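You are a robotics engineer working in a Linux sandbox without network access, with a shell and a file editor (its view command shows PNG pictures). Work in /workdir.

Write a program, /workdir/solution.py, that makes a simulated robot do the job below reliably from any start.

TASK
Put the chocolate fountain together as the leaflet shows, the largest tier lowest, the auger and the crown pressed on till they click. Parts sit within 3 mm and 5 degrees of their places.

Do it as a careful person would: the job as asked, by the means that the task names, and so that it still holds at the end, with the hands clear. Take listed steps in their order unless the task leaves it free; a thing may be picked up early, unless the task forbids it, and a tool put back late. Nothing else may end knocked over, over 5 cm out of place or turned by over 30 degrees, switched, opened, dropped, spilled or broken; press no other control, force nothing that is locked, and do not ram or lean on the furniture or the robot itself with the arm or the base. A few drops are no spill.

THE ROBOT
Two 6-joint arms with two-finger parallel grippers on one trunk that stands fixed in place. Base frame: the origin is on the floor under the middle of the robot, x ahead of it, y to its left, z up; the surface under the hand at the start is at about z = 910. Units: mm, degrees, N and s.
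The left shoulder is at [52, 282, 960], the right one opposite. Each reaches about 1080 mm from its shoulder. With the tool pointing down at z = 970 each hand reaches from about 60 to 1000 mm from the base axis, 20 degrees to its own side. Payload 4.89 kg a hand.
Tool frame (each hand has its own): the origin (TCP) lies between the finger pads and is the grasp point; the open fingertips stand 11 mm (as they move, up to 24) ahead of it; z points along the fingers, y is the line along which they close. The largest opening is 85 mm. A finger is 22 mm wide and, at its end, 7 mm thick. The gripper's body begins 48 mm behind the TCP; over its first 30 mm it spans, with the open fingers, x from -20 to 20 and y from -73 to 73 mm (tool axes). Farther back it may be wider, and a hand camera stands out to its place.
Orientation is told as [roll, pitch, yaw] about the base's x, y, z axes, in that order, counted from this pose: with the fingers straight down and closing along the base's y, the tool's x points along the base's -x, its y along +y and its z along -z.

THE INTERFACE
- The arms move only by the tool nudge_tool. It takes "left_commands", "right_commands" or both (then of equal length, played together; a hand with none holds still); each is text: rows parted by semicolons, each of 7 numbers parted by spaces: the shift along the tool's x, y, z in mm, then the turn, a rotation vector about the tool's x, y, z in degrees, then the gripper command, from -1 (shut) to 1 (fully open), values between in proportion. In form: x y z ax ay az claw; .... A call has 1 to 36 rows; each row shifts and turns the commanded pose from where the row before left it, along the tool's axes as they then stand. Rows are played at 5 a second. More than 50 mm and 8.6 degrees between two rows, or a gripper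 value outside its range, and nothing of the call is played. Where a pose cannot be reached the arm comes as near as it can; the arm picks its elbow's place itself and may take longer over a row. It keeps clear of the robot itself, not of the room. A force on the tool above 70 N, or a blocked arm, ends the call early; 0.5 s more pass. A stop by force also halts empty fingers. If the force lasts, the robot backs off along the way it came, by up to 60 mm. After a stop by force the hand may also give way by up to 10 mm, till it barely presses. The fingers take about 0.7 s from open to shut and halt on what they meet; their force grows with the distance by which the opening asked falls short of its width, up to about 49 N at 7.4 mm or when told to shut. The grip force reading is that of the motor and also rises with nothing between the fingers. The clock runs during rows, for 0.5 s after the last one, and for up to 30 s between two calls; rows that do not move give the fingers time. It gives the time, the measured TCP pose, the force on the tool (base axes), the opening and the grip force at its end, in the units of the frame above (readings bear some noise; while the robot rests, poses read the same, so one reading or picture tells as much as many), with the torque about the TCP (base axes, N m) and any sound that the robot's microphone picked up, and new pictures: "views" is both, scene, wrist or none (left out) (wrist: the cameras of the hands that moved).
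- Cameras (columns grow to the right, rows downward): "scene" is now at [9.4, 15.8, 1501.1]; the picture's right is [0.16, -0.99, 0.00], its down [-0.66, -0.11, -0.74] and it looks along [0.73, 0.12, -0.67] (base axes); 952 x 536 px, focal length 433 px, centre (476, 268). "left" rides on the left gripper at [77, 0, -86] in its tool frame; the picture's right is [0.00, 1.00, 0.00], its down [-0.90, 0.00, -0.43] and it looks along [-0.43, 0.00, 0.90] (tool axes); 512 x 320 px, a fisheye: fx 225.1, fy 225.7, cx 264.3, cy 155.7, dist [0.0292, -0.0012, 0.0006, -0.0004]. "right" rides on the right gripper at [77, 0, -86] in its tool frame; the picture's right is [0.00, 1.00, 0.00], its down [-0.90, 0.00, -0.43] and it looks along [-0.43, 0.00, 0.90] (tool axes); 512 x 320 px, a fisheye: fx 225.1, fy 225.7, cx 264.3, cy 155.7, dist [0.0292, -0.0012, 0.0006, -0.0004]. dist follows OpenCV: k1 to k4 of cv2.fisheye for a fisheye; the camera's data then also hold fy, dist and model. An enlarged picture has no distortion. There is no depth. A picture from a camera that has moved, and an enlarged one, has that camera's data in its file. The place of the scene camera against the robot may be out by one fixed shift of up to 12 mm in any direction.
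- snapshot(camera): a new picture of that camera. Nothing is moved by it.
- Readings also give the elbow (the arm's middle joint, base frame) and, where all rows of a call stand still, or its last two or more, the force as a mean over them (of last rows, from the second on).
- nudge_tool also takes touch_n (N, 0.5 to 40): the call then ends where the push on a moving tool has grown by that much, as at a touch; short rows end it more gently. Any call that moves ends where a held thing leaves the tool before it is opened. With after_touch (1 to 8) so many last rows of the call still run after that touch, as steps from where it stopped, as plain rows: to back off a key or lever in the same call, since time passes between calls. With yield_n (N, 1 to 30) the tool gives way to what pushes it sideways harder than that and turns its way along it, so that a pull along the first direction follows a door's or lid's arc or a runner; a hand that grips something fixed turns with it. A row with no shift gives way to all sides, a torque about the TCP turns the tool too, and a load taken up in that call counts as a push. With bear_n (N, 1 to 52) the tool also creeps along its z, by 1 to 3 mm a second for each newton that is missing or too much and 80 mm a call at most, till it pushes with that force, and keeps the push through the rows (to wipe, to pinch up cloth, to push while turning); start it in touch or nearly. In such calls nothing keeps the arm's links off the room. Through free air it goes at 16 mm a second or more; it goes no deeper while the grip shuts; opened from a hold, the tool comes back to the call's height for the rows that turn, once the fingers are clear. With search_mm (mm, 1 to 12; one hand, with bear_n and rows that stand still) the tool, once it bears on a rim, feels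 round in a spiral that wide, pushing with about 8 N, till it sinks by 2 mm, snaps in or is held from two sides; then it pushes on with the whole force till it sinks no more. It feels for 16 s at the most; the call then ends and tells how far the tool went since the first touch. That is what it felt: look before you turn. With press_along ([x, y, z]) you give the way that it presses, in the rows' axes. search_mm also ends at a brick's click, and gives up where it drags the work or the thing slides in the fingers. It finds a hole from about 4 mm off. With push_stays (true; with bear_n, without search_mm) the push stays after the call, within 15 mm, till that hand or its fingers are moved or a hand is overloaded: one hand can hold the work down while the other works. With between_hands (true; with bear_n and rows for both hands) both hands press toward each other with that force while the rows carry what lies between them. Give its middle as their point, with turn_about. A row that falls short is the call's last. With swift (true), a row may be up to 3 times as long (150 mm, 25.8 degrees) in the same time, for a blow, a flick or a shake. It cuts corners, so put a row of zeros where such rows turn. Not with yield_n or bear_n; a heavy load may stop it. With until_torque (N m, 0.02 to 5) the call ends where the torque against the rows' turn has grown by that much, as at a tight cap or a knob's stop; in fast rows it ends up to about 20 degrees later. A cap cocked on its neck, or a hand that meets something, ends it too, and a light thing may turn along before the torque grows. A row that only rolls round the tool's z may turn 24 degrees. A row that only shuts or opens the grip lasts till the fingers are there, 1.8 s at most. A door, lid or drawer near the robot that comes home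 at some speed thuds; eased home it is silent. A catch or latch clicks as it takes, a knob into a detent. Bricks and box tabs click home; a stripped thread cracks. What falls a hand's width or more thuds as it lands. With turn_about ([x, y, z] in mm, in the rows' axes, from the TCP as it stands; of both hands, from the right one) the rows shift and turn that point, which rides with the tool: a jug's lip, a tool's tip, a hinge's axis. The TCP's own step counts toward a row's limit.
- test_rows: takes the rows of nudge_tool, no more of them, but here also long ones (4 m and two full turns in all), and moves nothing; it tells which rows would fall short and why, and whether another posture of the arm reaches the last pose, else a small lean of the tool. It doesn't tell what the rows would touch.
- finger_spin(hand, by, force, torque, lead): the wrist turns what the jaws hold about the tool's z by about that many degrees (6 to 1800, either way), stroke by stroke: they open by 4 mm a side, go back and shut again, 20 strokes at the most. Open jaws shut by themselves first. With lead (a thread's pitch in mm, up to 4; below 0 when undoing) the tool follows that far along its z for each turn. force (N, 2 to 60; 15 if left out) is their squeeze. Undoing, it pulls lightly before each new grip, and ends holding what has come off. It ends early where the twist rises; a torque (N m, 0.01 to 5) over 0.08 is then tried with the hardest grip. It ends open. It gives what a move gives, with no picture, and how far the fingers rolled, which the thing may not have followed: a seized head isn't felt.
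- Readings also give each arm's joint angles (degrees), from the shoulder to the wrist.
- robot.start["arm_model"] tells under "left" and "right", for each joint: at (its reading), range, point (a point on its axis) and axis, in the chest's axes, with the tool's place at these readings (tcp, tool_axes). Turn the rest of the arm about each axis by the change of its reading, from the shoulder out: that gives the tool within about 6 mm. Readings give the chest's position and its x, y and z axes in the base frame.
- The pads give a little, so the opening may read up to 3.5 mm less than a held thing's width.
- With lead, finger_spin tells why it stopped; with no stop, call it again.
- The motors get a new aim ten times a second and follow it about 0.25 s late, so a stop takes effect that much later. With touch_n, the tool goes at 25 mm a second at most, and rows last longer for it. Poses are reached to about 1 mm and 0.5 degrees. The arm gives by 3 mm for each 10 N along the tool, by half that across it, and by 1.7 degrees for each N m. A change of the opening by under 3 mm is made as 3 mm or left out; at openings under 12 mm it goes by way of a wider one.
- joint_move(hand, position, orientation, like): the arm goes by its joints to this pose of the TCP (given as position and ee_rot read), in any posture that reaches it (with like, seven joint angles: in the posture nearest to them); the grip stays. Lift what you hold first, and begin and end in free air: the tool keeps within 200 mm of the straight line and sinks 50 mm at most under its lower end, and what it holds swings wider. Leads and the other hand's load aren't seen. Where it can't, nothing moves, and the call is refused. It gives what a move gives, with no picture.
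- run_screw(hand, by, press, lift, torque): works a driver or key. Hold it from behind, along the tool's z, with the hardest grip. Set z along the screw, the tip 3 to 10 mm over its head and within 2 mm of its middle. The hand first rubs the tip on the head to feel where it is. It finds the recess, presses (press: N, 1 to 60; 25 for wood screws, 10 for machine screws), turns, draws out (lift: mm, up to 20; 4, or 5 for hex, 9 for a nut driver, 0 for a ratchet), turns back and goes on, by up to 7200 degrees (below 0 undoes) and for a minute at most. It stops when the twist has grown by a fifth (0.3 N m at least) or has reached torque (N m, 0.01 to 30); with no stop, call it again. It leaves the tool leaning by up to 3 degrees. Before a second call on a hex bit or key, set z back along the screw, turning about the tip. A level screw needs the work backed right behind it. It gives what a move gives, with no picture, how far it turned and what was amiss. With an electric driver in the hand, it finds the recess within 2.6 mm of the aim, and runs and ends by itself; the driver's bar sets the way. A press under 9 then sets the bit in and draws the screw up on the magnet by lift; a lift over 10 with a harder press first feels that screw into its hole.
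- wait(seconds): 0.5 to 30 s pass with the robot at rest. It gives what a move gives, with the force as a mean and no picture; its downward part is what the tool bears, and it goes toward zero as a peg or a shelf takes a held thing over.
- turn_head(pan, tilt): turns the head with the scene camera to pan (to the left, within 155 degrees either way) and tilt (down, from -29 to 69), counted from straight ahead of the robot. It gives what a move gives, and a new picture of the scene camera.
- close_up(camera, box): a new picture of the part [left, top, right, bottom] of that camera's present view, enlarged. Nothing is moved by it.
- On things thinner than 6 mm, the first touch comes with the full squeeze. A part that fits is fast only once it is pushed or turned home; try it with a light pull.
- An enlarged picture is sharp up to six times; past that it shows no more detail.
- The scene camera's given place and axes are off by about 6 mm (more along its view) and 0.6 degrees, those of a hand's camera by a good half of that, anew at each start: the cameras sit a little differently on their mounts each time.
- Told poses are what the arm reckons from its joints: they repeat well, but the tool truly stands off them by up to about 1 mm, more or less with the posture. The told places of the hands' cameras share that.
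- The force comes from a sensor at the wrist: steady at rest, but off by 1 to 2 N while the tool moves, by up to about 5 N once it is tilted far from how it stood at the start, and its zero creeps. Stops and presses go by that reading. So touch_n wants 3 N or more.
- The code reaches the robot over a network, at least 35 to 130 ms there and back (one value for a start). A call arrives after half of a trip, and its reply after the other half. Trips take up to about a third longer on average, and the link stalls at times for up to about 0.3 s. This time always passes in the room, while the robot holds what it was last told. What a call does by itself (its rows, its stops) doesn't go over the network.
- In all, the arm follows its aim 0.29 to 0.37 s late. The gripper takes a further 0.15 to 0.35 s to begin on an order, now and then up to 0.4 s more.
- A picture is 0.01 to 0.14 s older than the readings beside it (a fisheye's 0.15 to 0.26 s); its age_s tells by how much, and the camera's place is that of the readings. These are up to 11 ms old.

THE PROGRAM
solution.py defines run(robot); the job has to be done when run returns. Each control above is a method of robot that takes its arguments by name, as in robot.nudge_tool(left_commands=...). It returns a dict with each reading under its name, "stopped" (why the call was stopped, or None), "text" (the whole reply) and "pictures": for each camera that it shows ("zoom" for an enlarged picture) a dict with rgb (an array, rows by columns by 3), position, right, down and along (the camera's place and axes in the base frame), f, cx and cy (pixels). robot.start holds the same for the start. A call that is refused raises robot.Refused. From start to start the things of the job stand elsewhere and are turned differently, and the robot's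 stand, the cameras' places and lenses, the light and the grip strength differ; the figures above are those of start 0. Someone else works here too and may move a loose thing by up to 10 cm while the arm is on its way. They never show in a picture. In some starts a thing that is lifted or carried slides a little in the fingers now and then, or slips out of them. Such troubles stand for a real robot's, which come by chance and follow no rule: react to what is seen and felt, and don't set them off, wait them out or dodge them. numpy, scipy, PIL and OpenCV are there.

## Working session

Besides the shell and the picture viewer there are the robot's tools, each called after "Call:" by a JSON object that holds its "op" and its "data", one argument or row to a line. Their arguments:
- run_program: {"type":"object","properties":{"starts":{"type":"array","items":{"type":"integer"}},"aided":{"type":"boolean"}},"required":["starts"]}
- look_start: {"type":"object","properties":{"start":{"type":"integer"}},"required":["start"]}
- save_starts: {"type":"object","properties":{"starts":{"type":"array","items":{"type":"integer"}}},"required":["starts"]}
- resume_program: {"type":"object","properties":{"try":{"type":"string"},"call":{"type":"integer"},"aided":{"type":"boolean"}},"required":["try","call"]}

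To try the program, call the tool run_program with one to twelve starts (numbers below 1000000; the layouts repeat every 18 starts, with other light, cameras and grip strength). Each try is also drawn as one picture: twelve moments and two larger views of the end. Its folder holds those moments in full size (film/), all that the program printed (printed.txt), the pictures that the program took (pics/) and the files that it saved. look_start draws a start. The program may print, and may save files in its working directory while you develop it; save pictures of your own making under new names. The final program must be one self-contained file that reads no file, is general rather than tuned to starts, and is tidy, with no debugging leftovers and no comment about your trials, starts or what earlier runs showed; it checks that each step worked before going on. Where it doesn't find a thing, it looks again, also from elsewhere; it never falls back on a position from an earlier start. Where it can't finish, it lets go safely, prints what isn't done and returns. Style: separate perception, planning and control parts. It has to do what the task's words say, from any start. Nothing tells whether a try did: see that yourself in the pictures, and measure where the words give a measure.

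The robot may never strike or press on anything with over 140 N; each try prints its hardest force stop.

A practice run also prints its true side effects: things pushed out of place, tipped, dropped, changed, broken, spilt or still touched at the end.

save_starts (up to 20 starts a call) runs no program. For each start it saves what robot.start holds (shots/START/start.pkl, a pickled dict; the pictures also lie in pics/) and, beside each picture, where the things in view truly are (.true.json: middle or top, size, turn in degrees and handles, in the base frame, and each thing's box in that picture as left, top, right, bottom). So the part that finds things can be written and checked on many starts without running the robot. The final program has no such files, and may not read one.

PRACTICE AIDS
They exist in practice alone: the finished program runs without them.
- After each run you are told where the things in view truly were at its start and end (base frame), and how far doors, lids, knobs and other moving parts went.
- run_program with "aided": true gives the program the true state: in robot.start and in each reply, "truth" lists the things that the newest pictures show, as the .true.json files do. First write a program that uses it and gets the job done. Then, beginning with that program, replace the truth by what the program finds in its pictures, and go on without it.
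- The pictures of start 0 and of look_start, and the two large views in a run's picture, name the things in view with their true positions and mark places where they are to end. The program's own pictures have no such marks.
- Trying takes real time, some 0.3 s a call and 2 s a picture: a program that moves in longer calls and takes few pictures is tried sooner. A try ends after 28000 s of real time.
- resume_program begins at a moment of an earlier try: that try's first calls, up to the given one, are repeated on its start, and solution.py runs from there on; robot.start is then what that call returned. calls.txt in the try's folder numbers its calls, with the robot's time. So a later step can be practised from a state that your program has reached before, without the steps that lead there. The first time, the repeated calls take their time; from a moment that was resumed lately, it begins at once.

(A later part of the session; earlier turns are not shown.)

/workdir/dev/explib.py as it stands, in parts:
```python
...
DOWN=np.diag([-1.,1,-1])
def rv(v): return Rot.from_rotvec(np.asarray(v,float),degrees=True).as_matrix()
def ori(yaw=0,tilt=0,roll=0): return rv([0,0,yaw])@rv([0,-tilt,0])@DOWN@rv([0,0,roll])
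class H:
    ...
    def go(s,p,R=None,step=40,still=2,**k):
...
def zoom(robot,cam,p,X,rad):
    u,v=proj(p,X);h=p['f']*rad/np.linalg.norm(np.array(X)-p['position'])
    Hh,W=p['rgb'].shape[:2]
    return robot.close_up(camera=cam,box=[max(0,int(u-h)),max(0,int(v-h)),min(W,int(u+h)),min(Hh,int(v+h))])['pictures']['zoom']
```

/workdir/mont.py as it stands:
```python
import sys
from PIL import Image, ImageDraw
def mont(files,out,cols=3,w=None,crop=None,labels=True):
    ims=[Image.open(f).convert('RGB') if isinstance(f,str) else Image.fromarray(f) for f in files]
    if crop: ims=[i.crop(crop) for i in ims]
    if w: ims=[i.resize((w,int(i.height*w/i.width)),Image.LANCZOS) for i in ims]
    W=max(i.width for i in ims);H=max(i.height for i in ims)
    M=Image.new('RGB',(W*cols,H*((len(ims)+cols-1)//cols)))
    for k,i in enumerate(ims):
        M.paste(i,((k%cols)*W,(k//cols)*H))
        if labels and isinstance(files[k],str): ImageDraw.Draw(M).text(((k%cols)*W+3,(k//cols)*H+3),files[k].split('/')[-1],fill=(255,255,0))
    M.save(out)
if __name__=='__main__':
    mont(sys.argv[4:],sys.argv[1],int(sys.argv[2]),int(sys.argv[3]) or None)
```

View /workdir/pics/a.png

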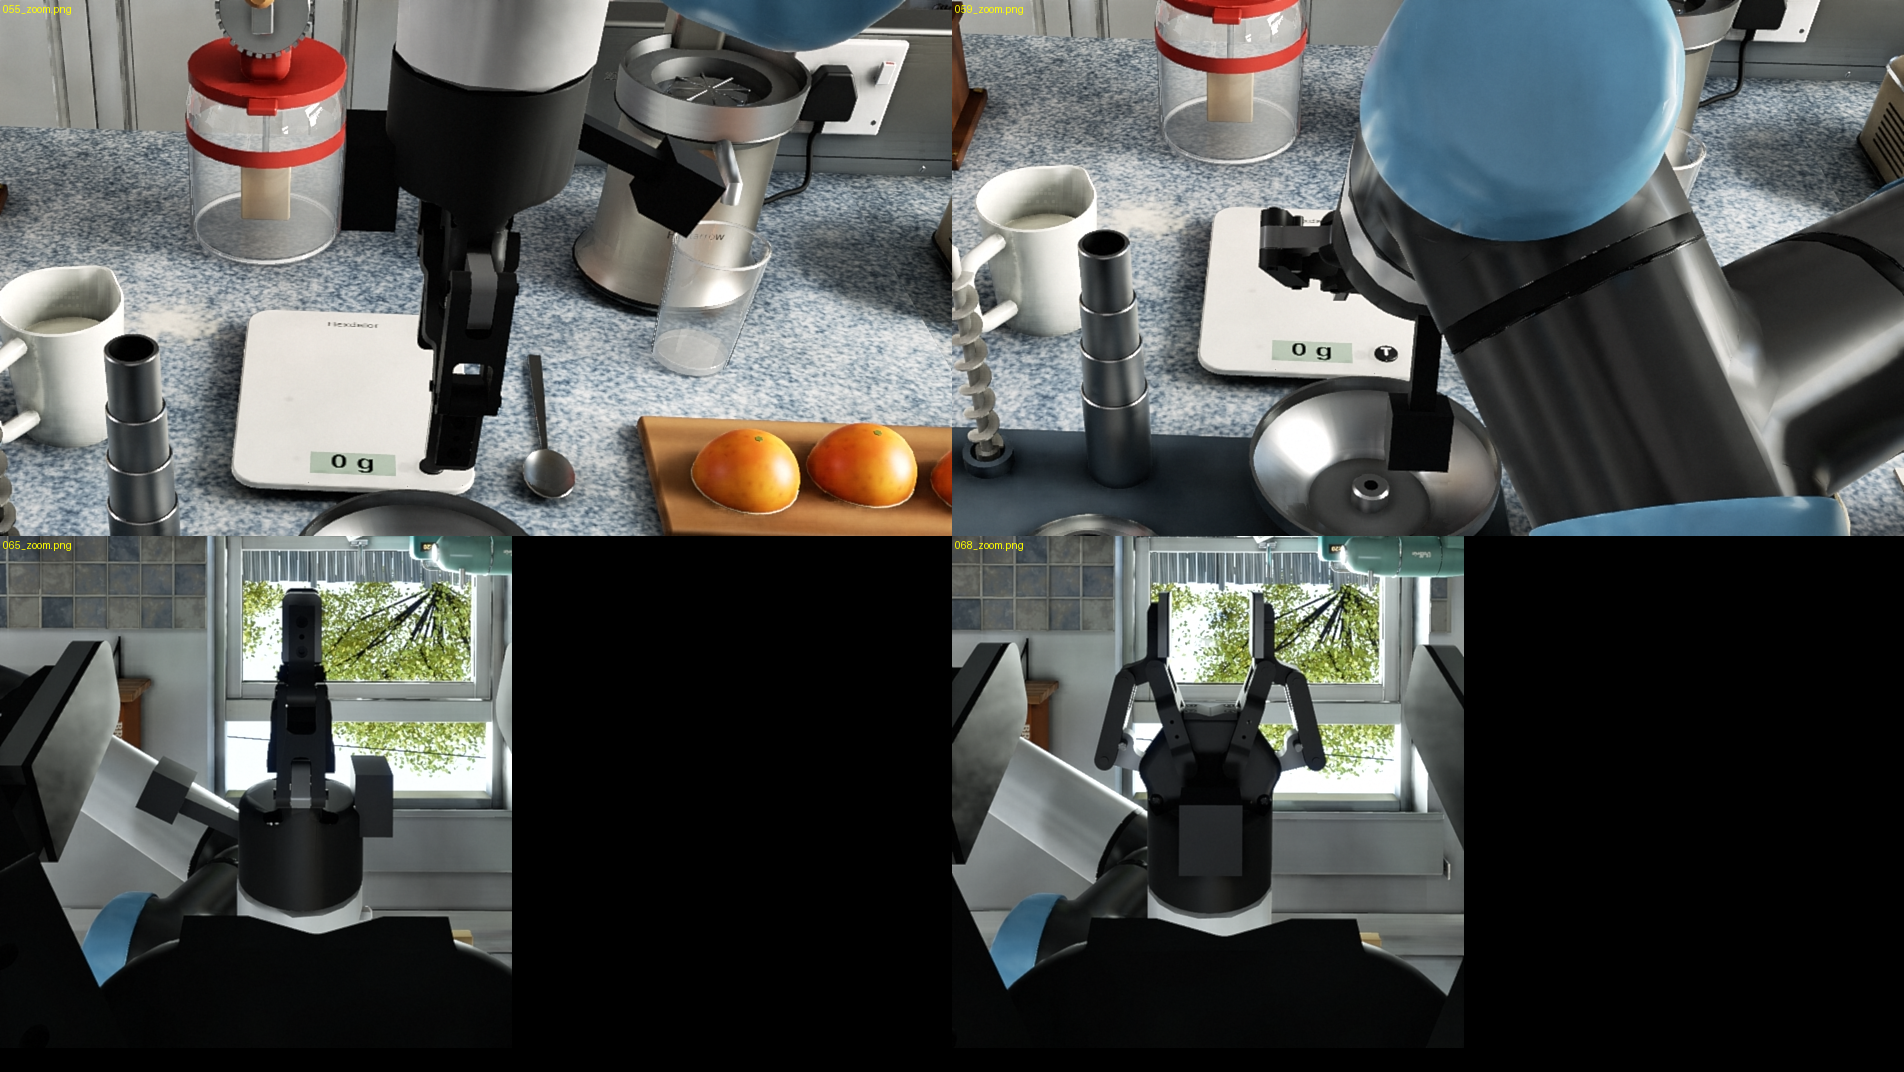

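```bash
cd /workdir; cat > dev/t1.py <<'EOF'
import json,numpy as np
def ray(fn,u,v):
    c=json.load(open(fn)); d=np.array(c['along'])+np.array(c['right'])*(u-c['cx'])/c['f']+np.array(c['down'])*(v-c['cy'])/c['f']
    return np.array(c['position']),d
def at(fn,u,v,y):
    o,d=ray(fn,u,v); return (o+d*(y-o[1])/d[1]-[500,-60,1250]).round(1)
f='runs/006_start14/pics/065_zoom.json'
print('tip',at(f,301,588-536,-60+28))
for n,u,v in [('box',355,770,),('box',392,770),('box',392,837),('box',362,837)]: print(n,at(f,u,v-536,-60+17))
for n,u,v in [('cam',150,772),('cam',189,792),('cam',174,825),('cam',135,806)]: print(n,at(f,u,v-536,-60+13))
for n,u,v in [('body',239,805),('body',362,890),('palm',275,720),('palm',329,720)]: print(n,at(f,u,v-536,-60))
f='runs/006_start14/pics/068_zoom.json'
for n,u,v in [('box',1179,805),('box',1242,876)]: print(n,at(f,u-952,v-536,-60+58))
for n,u,v in [('tip',1170,594),('tip',1158,594),('fin',1147,606),('pad',1170,657),('kn',1113,680),('kn',1094,765),('palm',1210,712),('palm',1185,708)]: print(n,at(f,u-952,v-536,-60+11))
EOF
python3 dev/t1.py
cat dev/explib.py > solution.py; cat >> solution.py <<'EOF'
def run(robot):
    T={t['name']:np.array(t['centre']) for t in robot.start['truth']}
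    R=H(robot,'right');L=H(robot,'left')
    def look(h,X,rad,d,yaw,el):
        # camera at distance d from X, looking at it (hand tilt = el-25.5+offset)
        Rm=ori(yaw,el-15)
        v=rv([0,0,yaw])@np.array([np.sin(np.radians(el)),0,-np.cos(np.radians(el))])
        p=np.array(X)-v*d-Rm@np.array([77,0,-86])
        h.go([h.p[0],h.p[1],max(h.p[2],1150)],still=0)
        h.go([p[0],p[1],max(p[2],1150)],Rm,still=0)
        h.go(p,Rm,still=3)
        s=robot.snapshot(camera=h.side)['pictures'][h.side]
        zoom(robot,h.side,s,X,rad)
    L.go([400,500,1280])
    for n,X,rad,d in [('fountain motor base',0,85,220),('fountain bowl',0,90,220),('fountain tower',0,105,260)]:
        print(n,T[n])
        for yaw,el in ((0,15),(0,65),(40,45)):
            if n=='fountain tower' and el==15: d=300
            look(R,T[n],rad,d,yaw,el)
    R.go([R.p[0],R.p[1],1250]);R.go([450,-350,1250],ori())
    for n,rad,d in [('large tier',68,200),('medium tier',56,200),('small tier',45,200),('fountain crown',38,200),('auger guide',30,200),('auger',100,290)]:
        print(n,T[n])
        for yaw,el in ((0,15),(0,68),(-40,45)):
            look(L,T[n],rad,d,yaw,el)
EOF
```

```text
tip [ -0.3  28.  -29.1]
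box [30.1 17.  75. ]
box [51.1 17.  75.1]
box [ 51.1  17.  113.3]
box [ 34.1  17.  113.3]
cam [-87.6  13.   77.6]
cam [-65.2  13.   89.2]
cam [-73.9  13.  108.3]
cam [-96.4  13.   97.3]
body [-37.9   0.  102.5]
body [ 35.8   0.  153.8]
palm [-16.1   0.   51.4]
palm [16.2  0.  51.4]
box [-15.3  58.   75.7]
box [ 15.7  58.  110.9]
tip [-22.8  11.  -25.8]
tip [-29.7  11.  -25.8]
fin [-36.1  11.  -18.9]
pad [-22.9  11.   10.6]
kn [-55.9  11.   23.8]
kn [-67.1  11.   73.1]
palm [ 0.1 11.  42.4]
palm [-14.3  11.   40.1]
```

Call:
{"op": "run_program", "data": {
  "starts": [9],
  "aided": true
}}

```text
start 9: the program ran to its end; ended at 160 s after 138 calls; force stops 0; side effects: none; picture: runs/007_start9/film.png
truly, at the start (base frame, mm): fountain motor base middle [543.0, -327.0, 960.0], turned -90.0 degrees; fountain bowl middle [524.0, -115.0, 941.0], turned -174.0 degrees; fountain tower middle [593.0, 223.0, 1009.0], turned 134.0 degrees; large tier middle [500.0, 65.0, 934.0], turned -91.0 degrees; medium tier middle [495.0, 205.0, 934.0], turned -91.0 degrees; small tier middle [512.0, 339.0, 934.0], turned -37.0 degrees; auger guide middle [605.0, 373.0, 928.0], turned -93.0 degrees; auger middle [612.0, 145.0, 1006.0], turned -91.0 degrees; fountain crown middle [605.0, 315.0, 938.0], turned -91.0 degrees; fountain parts board middle [541.0, 86.0, 922.0], turned -91.0 degrees
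truly, at the end (base frame, mm): fountain motor base middle [543.0, -327.0, 960.0], turned -90.0 degrees; fountain bowl middle [524.0, -115.0, 941.0], turned -174.0 degrees; fountain tower middle [593.0, 223.0, 1009.0], turned 134.0 degrees; large tier middle [500.0, 65.0, 934.0], turned -91.0 degrees; medium tier middle [495.0, 205.0, 934.0], turned -91.0 degrees; small tier middle [512.0, 339.0, 934.0], turned -37.0 degrees; auger guide middle [605.0, 373.0, 928.0], turned -93.0 degrees; auger middle [612.0, 145.0, 1006.0], turned -91.0 degrees; fountain crown middle [605.0, 315.0, 938.0], turned -91.0 degrees; fountain parts board middle [541.0, 86.0, 922.0], turned -91.0 degrees; cream jug middle [760.0, 192.0, 960.0], turned 150.0 degrees; bean cup middle [727.0, 390.0, 948.0], turned -180.0 degrees; leaflet middle [529.0, -655.0, 1043.0], turned -94.0 degrees; orange half middle [720.0, -304.0, 940.0], turned 90.0 degrees; baking top drawer middle [589.0, 160.0, 764.0], slid to 0.0 (shut 0.0, open 355.0); kitchen scale tare button middle [714.0, -85.0, 929.0], slid to -0.0 (shut 0.0, open 2.0)
truly, parts that move: kitchen scale tare button slides from 0 (shut) to 2 (open) mm: -0 at the start, -0 to -0 on the way, -0 at the end; mixing left drawer slides from 0 (shut) to 355 (open) mm: 0 at the start, 0 to 0 on the way, 0 at the end; baking top drawer slides from 0 (shut) to 355 (open) mm: 0 at the start, 0 to 0 on the way, 0 at the end; mill crank turns from 0 (shut) to 360 (open) degrees: 0 at the start, 0 to 0 on the way, 0 at the end; grounds drawer slides from 0 (shut) to 80 (open) mm: 0 at the start, 0 to 0 on the way, 0 at the end
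fountain motor base [ 543. -327.  960.]
fountain bowl [ 524. -115.  941.]
fountain tower [ 593.  223. 1009.]
large tier [500.  65. 934.]
medium tier [495. 205. 934.]
small tier [512. 339. 934.]
fountain crown [605. 315. 938.]
auger guide [605. 373. 928.]
auger [ 612.  145. 1006.]
```

```bash
cd /workdir; python3 -c "
from mont import *
import glob
f=sorted(glob.glob('runs/007_start9/pics/*zoom.png'));print(f)
mont([f[i] for i in (0,1,3,4,7,10,16,18,19,21,22,25)],'pics/a.png',4,w=448)"
```

```text
['runs/007_start9/pics/007_zoom.png', 'runs/007_start9/pics/013_zoom.png', 'runs/007_start9/pics/019_zoom.png', 'runs/007_start9/pics/025_zoom.png', 'runs/007_start9/pics/031_zoom.png', 'runs/007_start9/pics/037_zoom.png', 'runs/007_start9/pics/043_zoom.png', 'runs/007_start9/pics/049_zoom.png', 'runs/007_start9/pics/054_zoom.png', 'runs/007_start9/pics/064_zoom.png', 'runs/007_start9/pics/070_zoom.png', 'runs/007_start9/pics/076_zoom.png', 'runs/007_start9/pics/082_zoom.png', 'runs/007_start9/pics/088_zoom.png', 'runs/007_start9/pics/094_zoom.png', 'runs/007_start9/pics/100_zoom.png', 'runs/007_start9/pics/106_zoom.png', 'runs/007_start9/pics/112_zoom.png', 'runs/007_start9/pics/118_zoom.png', 'runs/007_start9/pics/123_zoom.png', 'runs/007_start9/pics/129_zoom.png', 'runs/007_start9/pics/135_zoom.png', 'runs/007_start9/pics/141_zoom.png', 'runs/007_start9/pics/146_zoom.png', 'runs/007_start9/pics/152_zoom.png', 'runs/007_start9/pics/158_zoom.png', 'runs/007_start9/pics/163_zoom.png']
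```

View /workdir/pics/a.png

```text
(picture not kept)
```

```bash
mkdir -p /workdir/src && cd /workdir && cat > src/00_head.py <<'EOF'
"""Assemble the chocolate fountain in the leaflet's order.

Perception finds the parts by fitting their known outlines to camera pictures,
planning chooses grips that the arms can reach and that keep clear of the other
parts, control moves the arms, and the job at the end ties the three together.
Units are mm, degrees and N, in the robot's base frame.
"""
import itertools
from dataclasses import dataclass

import cv2
import numpy as np
from scipy.optimize import least_squares
from scipy.spatial.transform import Rotation

COUNTER_Z = 910.0
BOARD_Z = COUNTER_Z + 9.0
UP = np.array([0.0, 0.0, 1.0])


# =============================================================================
# Geometry
# =============================================================================

def unit(v):
    v = np.asarray(v, float)
    return v / np.maximum(np.linalg.norm(v, axis=-1, keepdims=True), 1e-9)


def turn(rotvec):
    """Rotation matrix for a rotation vector in degrees."""
    return Rotation.from_rotvec(np.array(rotvec, float), degrees=True).as_matrix()


def rotvec_of(matrix):
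    return Rotation.from_matrix(matrix).as_rotvec(degrees=True)


def angle_between(a, b):
    return float(np.degrees(np.arccos(np.clip(unit(a) @ unit(b), -1, 1))))


def swing(a, b):
    """The smallest rotation that takes direction a to direction b."""
    axis = np.cross(a, b)
    if np.linalg.norm(axis) < 1e-9:
        axis = np.cross(a, [0.6, 0.8, 0.01])
    return turn(unit(axis) * angle_between(a, b))


@dataclass(frozen=True, eq=False)
class Pose:
    """A rigid frame. A part's frame has its origin in its foot and z up its axis."""
    R: np.ndarray
    p: np.ndarray

    @staticmethod
    def along(foot, axis=UP):
        return Pose(swing(UP, axis), np.array(foot, float))

    @property
    def axis(self):
        return self.R[:, 2]

    @property
    def tilt(self):
        return angle_between(self.axis, UP)

    def __call__(self, points):
        return np.asarray(points, float) @ self.R.T + self.p

    def __matmul__(self, other):
        return Pose(self.R @ other.R, self(other.p))

    def inverse(self):
        return Pose(self.R.T, -self.R.T @ self.p)

    def at(self, height):
        return self.p + height * self.axis

    def moved(self, shift):
        return Pose(self.R, self.p + shift)

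    def turned(self, rotation, pivot):
        return Pose(rotation @ self.R, pivot + rotation @ (self.p - pivot))


IDENTITY = Pose(np.eye(3), np.zeros(3))
EOF
cat > src/20_camera.py <<'EOF'


# =============================================================================
# Perception: pictures and calibration
# =============================================================================

class View:
    """A picture with its camera. `mount` corrects the told place of the camera."""

    def __init__(self, camera, picture, mount=IDENTITY):
        self.camera = camera
        self.rgb = np.asarray(picture['rgb'])
        axes = np.column_stack([picture[k] for k in ('right', 'down', 'along')])
        self.told = Pose(Rotation.from_matrix(axes).as_matrix(), np.array(picture['position'], float))
        self.pose = self.told @ mount
        self.f = np.array([picture['f'], picture.get('fy', picture['f'])], float)
        self.centre = np.array([picture['cx'], picture['cy']], float) - 0.5
        self.dist = picture.get('dist')
        self.size = np.array(self.rgb.shape[1::-1])
        self.cache = {}

    def project(self, points):
        """Pixels of points; those behind the camera land far outside the picture."""
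        local = (np.asarray(points, float) - self.pose.p) @ self.pose.R
        if self.dist is None:
            plane = local[..., :2] / np.maximum(local[..., 2:], 1e-3)
        else:
            radius = np.maximum(np.linalg.norm(local[..., :2], axis=-1, keepdims=True), 1e-9)
            theta = np.arctan2(radius, local[..., 2:])
            bent = theta * (1 + sum(k * theta ** (2 * i + 2) for i, k in enumerate(self.dist)))
            plane = local[..., :2] * bent / radius
        return plane * self.f + self.centre

    def shows(self, pixels, margin=0.0):
        return np.all((pixels >= margin) & (pixels <= self.size - 1 - margin), axis=-1)

    def scale_at(self, point):
        """Pixels for each mm at a point."""
        return self.f[0] / max((point - self.pose.p) @ self.pose.axis, 1.0)

    def plane_texture(self, grid):
        """The fine texture at a grid of points, and where that lies in the picture."""
        pixels = self.project(grid).astype(np.float32)
        grey = cv2.cvtColor(self.rgb, cv2.COLOR_RGB2GRAY).astype(np.float32)
        scale = self.scale_at(grid[grid.shape[0] // 2, grid.shape[1] // 2])
        grey = cv2.GaussianBlur(grey, (0, 0), max(0.5 * scale, 0.4))
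        flat = cv2.remap(grey, pixels[..., 0], pixels[..., 1], cv2.INTER_LINEAR)
        texture = cv2.GaussianBlur(flat, (0, 0), 0.8) - cv2.GaussianBlur(flat, (0, 0), 4.0)
        return texture, self.shows(pixels, 8)


def counter_grid(height):
    """Points 1 mm apart on the counter's plane in front of the robot."""
    x, y = np.meshgrid(np.arange(330.0, 1000.0), np.arange(-620.0, 620.0), indexing='ij')
    return np.dstack([x, y, np.full_like(x, height)])


def match_textures(first, second, reach, half=16):
    """Grid places of patches of one counter texture, and of the same patches in another."""
    (texture_a, valid_a), (texture_b, valid_b) = first, second
    wide = half + reach
    matches = []
    for i in range(wide, texture_a.shape[0] - wide, 24):
        for j in range(wide, texture_a.shape[1] - wide, 24):
            near = np.s_[i - half:i + half + 1, j - half:j + half + 1]
            if not (valid_a[near].all() and valid_b[near].all()) or np.median(np.abs(texture_a[near])) < 2:
                continue
            window = texture_b[i - wide:i + wide + 1, j - wide:j + wide + 1]
            likeness = cv2.matchTemplate(window, texture_a[near], cv2.TM_CCOEFF_NORMED)
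            a, b = np.unravel_index(likeness.argmax(), likeness.shape)
            if likeness[a, b] < 0.6 or not (0 < a < 2 * reach and 0 < b < 2 * reach):
                continue
            lines = likeness[a - 1:a + 2, b], likeness[a, b - 1:b + 2]
            bends = [2 * s[1] - s[0] - s[2] for s in lines]
            if min(bends) > 0.04:
                fine = [(s[2] - s[0]) / (2 * bend) for s, bend in zip(lines, bends)]
                matches.append([i, j, i + a - reach + fine[0], j + b - reach + fine[1]])
    return np.array(matches).reshape(-1, 2, 2)


def calibrate(views):
    """Mount corrections under which all views agree on the counter's speckle.

    Returns them by camera, with the number of agreeing patches for each camera.
    """
    cameras = sorted({view.camera for view in views})
    spread = {name: [12.0] * 3 + [0.8] * 3 if name == 'scene' else [3.0] * 3 + [0.4] * 3 for name in cameras}
    prior = np.concatenate([spread[name] for name in cameras] + [[0.5]])

    def mounts(x):
        return {name: Pose(turn(x[6 * k + 3:6 * k + 6]), x[6 * k:6 * k + 3]) for k, name in enumerate(cameras)}

    def gaps(x, pairs):
        mount, height = mounts(x), COUNTER_Z + x[-1]
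        result = []
        for pair in pairs:
            hits = []
            for view, rays in pair:
                pose = view.told @ mount[view.camera]
                rays = rays @ pose.R.T
                hits.append(pose.p[:2] + rays[:, :2] * (height - pose.p[2]) / rays[:, 2:])
            result.append(hits[0] - hits[1])
        return result

    def cost(x, pairs, weights):
        return np.concatenate([(g * w[:, None]).ravel() for g, w in zip(gaps(x, pairs), weights)] + [x / prior])

    x = np.zeros(len(prior))
    agreeing = dict.fromkeys(cameras, 0)
    for reach, tolerances in ((40, (20, 8, 3, 1.5)), (4, (1.0, 0.6))):
        grid = counter_grid(COUNTER_Z + x[-1])
        for view in views:
            view.pose = view.told @ mounts(x)[view.camera]
        textures = [view.plane_texture(grid) for view in views]
        pairs = []
        for a, b in itertools.combinations(range(len(views)), 2):
            matches = match_textures(textures[a], textures[b], reach)
            if len(matches) >= 6:
                points = grid[0, 0] + np.dstack([matches, np.zeros((len(matches), 2))])
                pairs.append([(views[k], (points[:, n] - views[k].pose.p) @ views[k].pose.R)
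                              for n, k in enumerate((a, b))])
        if not pairs:
            break
        for tolerance in tolerances:
            weights = [8 / np.sqrt(len(g) + 20) / (1 + (g ** 2).sum(1) / tolerance ** 2) for g in gaps(x, pairs)]
            x = least_squares(cost, x, args=(pairs, weights), x_scale=prior, max_nfev=5).x
        agreeing = dict.fromkeys(cameras, 0)
        for pair, gap in zip(pairs, gaps(x, pairs)):
            for name in {view.camera for view, _ in pair}:
                agreeing[name] += int((np.linalg.norm(gap, axis=1) < 1.2).sum())
    for view in views:
        view.pose = view.told @ mounts(x)[view.camera]
    return mounts(x), agreeing
EOF
cat > dev/load.py <<'EOF'
import glob,json,os,sys,time,pickle
import numpy as np
from PIL import Image
np.set_printoptions(precision=2,suppress=True,linewidth=200)
SRC=''.join(open(f).read() for f in sorted(glob.glob('/workdir/src/*.py')))
open('/tmp/_lib.py','w').write(SRC)
exec(compile(SRC,'/tmp/_lib.py','exec'),globals())
def pic(fn):
    d=json.load(open(fn[:-4]+'.json')); d['rgb']=np.array(Image.open(fn).convert('RGB')); return d
EOF
cat > dev/t2.py <<'EOF'
exec(open('/workdir/dev/load.py').read())
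f=sorted(glob.glob('runs/007_start9/pics/*zoom.png'))
raw=sorted(glob.glob('runs/007_start9/pics/*right.png'))[1:],sorted(glob.glob('runs/007_start9/pics/*left.png'))[1:]
for nm,views in (('zoom',[View('right' if i<9 else 'left',pic(x)) for i,x in enumerate(f)]),('raw',[View('right',pic(x)) for x in raw[0]]+[View('left',pic(x)) for x in raw[1][::2]])):
    t=time.time();m,n=calibrate(views)
    print(nm,n,time.time()-t)
    for k in m: print(k,m[k].p,rotvec_of(m[k].R))
    pickle.dump({k:(v.R,v.p) for k,v in m.items()},open(f'dev/cal007_{nm}.pkl','wb'))
EOF
python3 dev/t2.py
```

```text
zoom {'left': 202, 'right': 184} 7.129422187805176
left [ 0.19 -2.02 -2.2 ] [-0.29  0.23  0.15]
right [-1.77 -0.16  3.25] [-0.01  0.21 -0.15]
raw {'left': 1702, 'right': 1298} 33.37465763092041
left [ 1.61 -0.87 -2.7 ] [-0.25 -0.06  0.14]
right [-0.35 -0.17  2.63] [-0.13  0.   -0.2 ]
```

```bash
cd /workdir; cat dev/explib.py > solution.py; cat >> solution.py <<'EOF'
def run(robot):
    np.set_printoptions(precision=2,suppress=True,linewidth=200)
    R=H(robot,'right')
    rng=np.random.default_rng(0)
    cp,cR=R.p.copy(),R.R.copy()
    def mv(p,Rm,n,still=2,tag=''):
        nonlocal cp,cR
        w=Rot.from_matrix(cR.T@Rm).as_rotvec(degrees=True)
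        rows=[];Rc=cR
        for i in range(n):
            rows.append([*(Rc.T@(p-cp)/n),*(w/n),1]);Rc=Rc@rv(w/n)
        R.rows(rows+[[0]*6+[1]]*still)
        cp,cR=p,Rm
        print(tag,'cmd',cp,Rot.from_matrix(cR@DOWN.T).as_euler('xyz',degrees=True),'err',R.p-cp,Rot.from_matrix(R.R@cR.T).as_rotvec(degrees=True))
    base=np.array([500,-250,1200.])
    mv(base,ori(),6)
    for i in range(8): mv(base+rng.uniform(-20,20,3),rv(rng.uniform(-3,3,3))@DOWN,2,tag='big')
    for i in range(8): mv(cp+rng.uniform(-20,20,3),rv(rng.uniform(-.3,.3,3))@cR,2,tag='bigp')
    for i in range(10): mv(cp+rng.uniform(-1,1,3),cR,1,tag='small')
    for i in range(8): mv(cp+[0.2,0,-3*(-1)**i],cR,1,tag='z3')
    for i in range(6): mv(cp+[0.0,0.2,-10*(-1)**i],cR,10,tag='z1')
EOF
```

```text
(no output)
```

Call:
{"op": "run_program", "data": {
  "starts": [9]
}}

```text
start 9: the program ran to its end; ended at 71 s after 41 calls; force stops 0; side effects: none; picture: runs/008_start9/film.png
truly, at the start (base frame, mm): fountain motor base middle [543.0, -327.0, 960.0], turned -90.0 degrees; fountain bowl middle [524.0, -115.0, 941.0], turned -174.0 degrees; fountain tower middle [593.0, 223.0, 1009.0], turned 134.0 degrees; large tier middle [500.0, 65.0, 934.0], turned -91.0 degrees; medium tier middle [495.0, 205.0, 934.0], turned -91.0 degrees; small tier middle [512.0, 339.0, 934.0], turned -37.0 degrees; auger guide middle [605.0, 373.0, 928.0], turned -93.0 degrees; auger middle [612.0, 145.0, 1006.0], turned -91.0 degrees; fountain crown middle [605.0, 315.0, 938.0], turned -91.0 degrees; fountain parts board middle [541.0, 86.0, 922.0], turned -91.0 degrees
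truly, at the end (base frame, mm): fountain motor base middle [543.0, -327.0, 960.0], turned -90.0 degrees; fountain bowl middle [524.0, -115.0, 941.0], turned -174.0 degrees; fountain tower middle [593.0, 223.0, 1009.0], turned 134.0 degrees; large tier middle [500.0, 65.0, 934.0], turned -91.0 degrees; medium tier middle [495.0, 205.0, 934.0], turned -91.0 degrees; small tier middle [512.0, 339.0, 934.0], turned -37.0 degrees; auger guide middle [605.0, 373.0, 928.0], turned -93.0 degrees; auger middle [612.0, 145.0, 1006.0], turned -91.0 degrees; fountain crown middle [605.0, 315.0, 938.0], turned -91.0 degrees; orange half middle [720.0, -304.0, 940.0], turned 90.0 degrees; kitchen scale tare button middle [714.0, -85.0, 929.0], slid to -0.0 (shut 0.0, open 2.0); orange half middle [732.0, -387.0, 940.0], turned 90.0 degrees; fountain parts board middle [541.0, 86.0, 922.0], turned -91.0 degrees; serving board middle [730.0, -387.0, 916.0], turned 90.0 degrees; dessert spoon middle [789.0, -172.0, 914.0], turned 178.0 degrees; orange half middle [720.0, -470.0, 940.0], turned 90.0 degrees
truly, parts that move: kitchen scale tare button slides from 0 (shut) to 2 (open) mm: -0 at the start, -0 to -0 on the way, -0 at the end; mixing left drawer slides from 0 (shut) to 355 (open) mm: 0 at the start, 0 to 0 on the way, 0 at the end
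] err [-0.7  -0.12 -0.15] [0.02 0.27 0.16]
bigp cmd [ 494.   -206.86 1182.74] [ 2.6  -1.49  1.4 ] err [-0.3  -0.54 -0.24] [-0.2  -0.01 -0.11]
small cmd [ 493.29 -205.91 1183.52] [ 2.6  -1.49  1.4 ] err [-0.59 -0.59 -0.02] [-0.2  -0.11 -0.11]
small cmd [ 493.94 -205.95 1182.98] [ 2.6  -1.49  1.4 ] err [-0.44 -0.45  0.32] [-0.2  -0.11 -0.11]
small cmd [ 494.54 -205.11 1182.51] [ 2.6  -1.49  1.4 ] err [-0.94 -0.19 -0.01] [-0.2  -0.01 -0.11]
small cmd [ 494.62 -205.22 1183.37] [ 2.6  -1.49  1.4 ] err [-0.22  0.02 -0.17] [-0.2  -0.11 -0.11]
small cmd [ 493.7  -204.76 1183.6 ] [ 2.6  -1.49  1.4 ] err [-0.5  -0.74 -0.1 ] [-0.2  -0.11 -0.11]
small cmd [ 492.76 -204.32 1182.64] [ 2.6  -1.49  1.4 ] err [-0.56  0.02 -0.24] [-0.2  -0.11 -0.11]
small cmd [ 493.27 -204.29 1183.49] [ 2.6  -1.49  1.4 ] err [-1.07 -0.11  0.01] [-0.2  -0.11 -0.11]
small cmd [ 492.41 -203.61 1182.63] [ 2.6  -1.49  1.4 ] err [-0.21  0.11 -0.53] [-0.2  -0.01 -0.11]
small cmd [ 492.09 -203.75 1183.56] [ 2.6  -1.49  1.4 ] err [-1.19  0.25 -0.26] [-0.2  -0.11 -0.11]
small cmd [ 492.22 -204.23 1183.04] [ 2.6  -1.49  1.4 ] err [-1.12 -0.17  0.26] [-0.2  -0.11 -0.11]
z3 cmd [ 492.42 -204.23 1180.04] [ 2.6  -1.49  1.4 ] err [-0.12 -0.17  0.26] [-0.2  -0.11 -0.11]
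z3 cmd [ 492.62 -204.23 1183.04] [ 2.6  -1.49  1.4 ] err [-0.42 -0.17 -0.24] [-0.2  -0.01 -0.11]
z3 cmd [ 492.82 -204.23 1180.04] [ 2.6  -1.49  1.4 ] err [-0.82 -0.07 -0.44] [-0.2  -0.11 -0.11]
z3 cmd [ 493.02 -204.23 1183.04] [ 2.6  -1.49  1.4 ] err [-1.02 -0.07 -0.14] [-0.2  -0.01 -0.11]
z3 cmd [ 493.22 -204.23 1180.04] [ 2.6  -1.49  1.4 ] err [-1.02  0.03 -0.54] [-0.2  -0.11 -0.11]
z3 cmd [ 493.42 -204.23 1183.04] [ 2.6  -1.49  1.4 ] err [-0.42 -0.17 -0.44] [-0.2  -0.01 -0.11]
z3 cmd [ 493.62 -204.23 1180.04] [ 2.6  -1.49  1.4 ] err [-0.42  0.03 -0.44] [-0.2  -0.11 -0.11]
z3 cmd [ 493.82 -204.23 1183.04] [ 2.6  -1.49  1.4 ] err [-0.72  0.13 -0.44] [-0.2  -0.01 -0.11]
z1 cmd [ 493.82 -204.03 1173.04] [ 2.6  -1.49  1.4 ] err [-0.62 -0.17 -0.34] [-0.2  -0.11 -0.11]
z1 cmd [ 493.82 -203.83 1183.04] [ 2.6  -1.49  1.4 ] err [-0.62  0.93 -0.14] [-0.2  -0.01 -0.11]
z1 cmd [ 493.82 -203.63 1173.04] [ 2.6  -1.49  1.4 ] err [-0.52  0.63 -0.24] [-0.2  -0.11 -0.11]
z1 cmd [ 493.82 -203.43 1183.04] [ 2.6  -1.49  1.4 ] err [-1.12  1.43 -0.14] [-0.2  -0.01 -0.11]
z1 cmd [ 493.82 -203.23 1173.04] [ 2.6  -1.49  1.4 ] err [-0.52  1.43  0.56] [-0.2  -0.11 -0.11]
z1 cmd [ 493.82 -203.03 1183.04] [ 2.6  -1.49  1.4 ] err [-0.72  1.23 -0.24] [-0.2  -0.11 -0.11]
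```

```bash
cd /workdir; cat $(ls -d runs/* | tail -1)/printed.txt
```

```text
 cmd [ 500. -250. 1200.] [0. 0. 0.] err [ 0.  -0.6 -0.4] [0. 0. 0.]
big cmd [ 505.48 -259.21 1181.64] [-2.86  1.94  2.43] err [-0.78 -0.19 -0.74] [ 0.17 -0.13 -0.03]
big cmd [ 504.27 -240.82 1201.74] [ 2.56  1.96 -2.94] err [-0.57 -0.38 -0.34] [0.05 0.14 0.14]
big cmd [ 514.3  -268.66 1209.19] [-1.94  2.18  0.21] err [-0.2  -0.04 -0.59] [ 0.04  0.02 -0.11]
big cmd [ 491.99 -253.09 1181.13] [-2.25  1.04  0.86] err [-0.49 -0.41 -0.43] [-0.05  0.06 -0.16]
big cmd [ 504.62 -254.65 1219.89] [2.89 1.09 0.93] err [-0.62 -0.25 -0.29] [-0.1   0.11 -0.13]
big cmd [ 507.54 -254.44 1185.4 ] [ 1.33  0.17 -1.14] err [-0.44 -0.06  0.3 ] [ 0.08  0.13 -0.06]
big cmd [ 499.43 -234.42 1217.36] [-0.86  0.42 -1.07] err [-0.63 -0.38  0.04] [ 0.26  0.17 -0.13]
big cmd [ 503.77 -256.48 1195.66] [ 2.33 -1.65  0.71] err [-0.77 -0.52  0.04] [ 0.17  0.15 -0.  ]
bigp cmd [ 487.13 -243.18 1207.15] [ 2.18 -1.42  0.44] err [-0.63 -0.32 -0.75] [ 0.22 -0.07 -0.14]
bigp cmd [ 480.58 -257.17 1205.16] [ 2.35 -1.59  0.17] err [-0.18  0.07 -0.06] [0.05 0.09 0.13]
bigp cmd [ 476.76 -269.23 1188.79] [ 2.4  -1.71  0.27] err [-0.66  0.13 -0.49] [-0.    0.21  0.03]
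bigp cmd [ 464.74 -251.54 1183.4 ] [ 2.17 -1.63  0.54] err [-0.54 -0.46  0.2 ] [ 0.23  0.13 -0.23]
bigp cmd [ 462.36 -233.36 1183.39] [ 2.12 -1.56  0.83] err [-0.76 -0.74  0.11] [ 0.28  0.06 -0.03]
bigp cmd [ 480.31 -234.96 1193.7 ] [ 2.12 -1.54  1.01] err [-0.71 -0.24 -0.6 ] [ 0.28  0.04 -0.2 ]
bigp cmd [ 476.9  -225.58 1202.15] [ 2.38 -1.77  1.14] err [-0.7  -0.12 -0.15] [0.02 0.27 0.16]
bigp cmd [ 494.   -206.86 1182.74] [ 2.6  -1.49  1.4 ] err [-0.3  -0.54 -0.24] [-0.2  -0.01 -0.11]
small cmd [ 493.29 -205.91 1183.52] [ 2.6  -1.49  1.4 ] err [-0.59 -0.59 -0.02] [-0.2  -0.11 -0.11]
small cmd [ 493.94 -205.95 1182.98] [ 2.6  -1.49  1.4 ] err [-0.44 -0.45  0.32] [-0.2  -0.11 -0.11]
small cmd [ 494.54 -205.11 1182.51] [ 2.6  -1.49  1.4 ] err [-0.94 -0.19 -0.01] [-0.2  -0.01 -0.11]
small cmd [ 494.62 -205.22 1183.37] [ 2.6  -1.49  1.4 ] err [-0.22  0.02 -0.17] [-0.2  -0.11 -0.11]
small cmd [ 493.7  -204.76 1183.6 ] [ 2.6  -1.49  1.4 ] err [-0.5  -0.74 -0.1 ] [-0.2  -0.11 -0.11]
small cmd [ 492.76 -204.32 1182.64] [ 2.6  -1.49  1.4 ] err [-0.56  0.02 -0.24] [-0.2  -0.11 -0.11]
small cmd [ 493.27 -204.29 1183.49] [ 2.6  -1.49  1.4 ] err [-1.07 -0.11  0.01] [-0.2  -0.11 -0.11]
small cmd [ 492.41 -203.61 1182.63] [ 2.6  -1.49  1.4 ] err [-0.21  0.11 -0.53] [-0.2  -0.01 -0.11]
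small cmd [ 492.09 -203.75 1183.56] [ 2.6  -1.49  1.4 ] err [-1.19  0.25 -0.26] [-0.2  -0.11 -0.11]
small cmd [ 492.22 -204.23 1183.04] [ 2.6  -1.49  1.4 ] err [-1.12 -0.17  0.26] [-0.2  -0.11 -0.11]
z3 cmd [ 492.42 -204.23 1180.04] [ 2.6  -1.49  1.4 ] err [-0.12 -0.17  0.26] [-0.2  -0.11 -0.11]
z3 cmd [ 492.62 -204.23 1183.04] [ 2.6  -1.49  1.4 ] err [-0.42 -0.17 -0.24] [-0.2  -0.01 -0.11]
z3 cmd [ 492.82 -204.23 1180.04] [ 2.6  -1.49  1.4 ] err [-0.82 -0.07 -0.44] [-0.2  -0.11 -0.11]
z3 cmd [ 493.02 -204.23 1183.04] [ 2.6  -1.49  1.4 ] err [-1.02 -0.07 -0.14] [-0.2  -0.01 -0.11]
z3 cmd [ 493.22 -204.23 1180.04] [ 2.6  -1.49  1.4 ] err [-1.02  0.03 -0.54] [-0.2  -0.11 -0.11]
z3 cmd [ 493.42 -204.23 1183.04] [ 2.6  -1.49  1.4 ] err [-0.42 -0.17 -0.44] [-0.2  -0.01 -0.11]
z3 cmd [ 493.62 -204.23 1180.04] [ 2.6  -1.49  1.4 ] err [-0.42  0.03 -0.44] [-0.2  -0.11 -0.11]
z3 cmd [ 493.82 -204.23 1183.04] [ 2.6  -1.49  1.4 ] err [-0.72  0.13 -0.44] [-0.2  -0.01 -0.11]
z1 cmd [ 493.82 -204.03 1173.04] [ 2.6  -1.49  1.4 ] err [-0.62 -0.17 -0.34] [-0.2  -0.11 -0.11]
z1 cmd [ 493.82 -203.83 1183.04] [ 2.6  -1.49  1.4 ] err [-0.62  0.93 -0.14] [-0.2  -0.01 -0.11]
z1 cmd [ 493.82 -203.63 1173.04] [ 2.6  -1.49  1.4 ] err [-0.52  0.63 -0.24] [-0.2  -0.11 -0.11]
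z1 cmd [ 493.82 -203.43 1183.04] [ 2.6  -1.49  1.4 ] err [-1.12  1.43 -0.14] [-0.2  -0.01 -0.11]
z1 cmd [ 493.82 -203.23 1173.04] [ 2.6  -1.49  1.4 ] err [-0.52  1.43  0.56] [-0.2  -0.11 -0.11]
z1 cmd [ 493.82 -203.03 1183.04] [ 2.6  -1.49  1.4 ] err [-0.72  1.23 -0.24] [-0.2  -0.11 -0.11]
```

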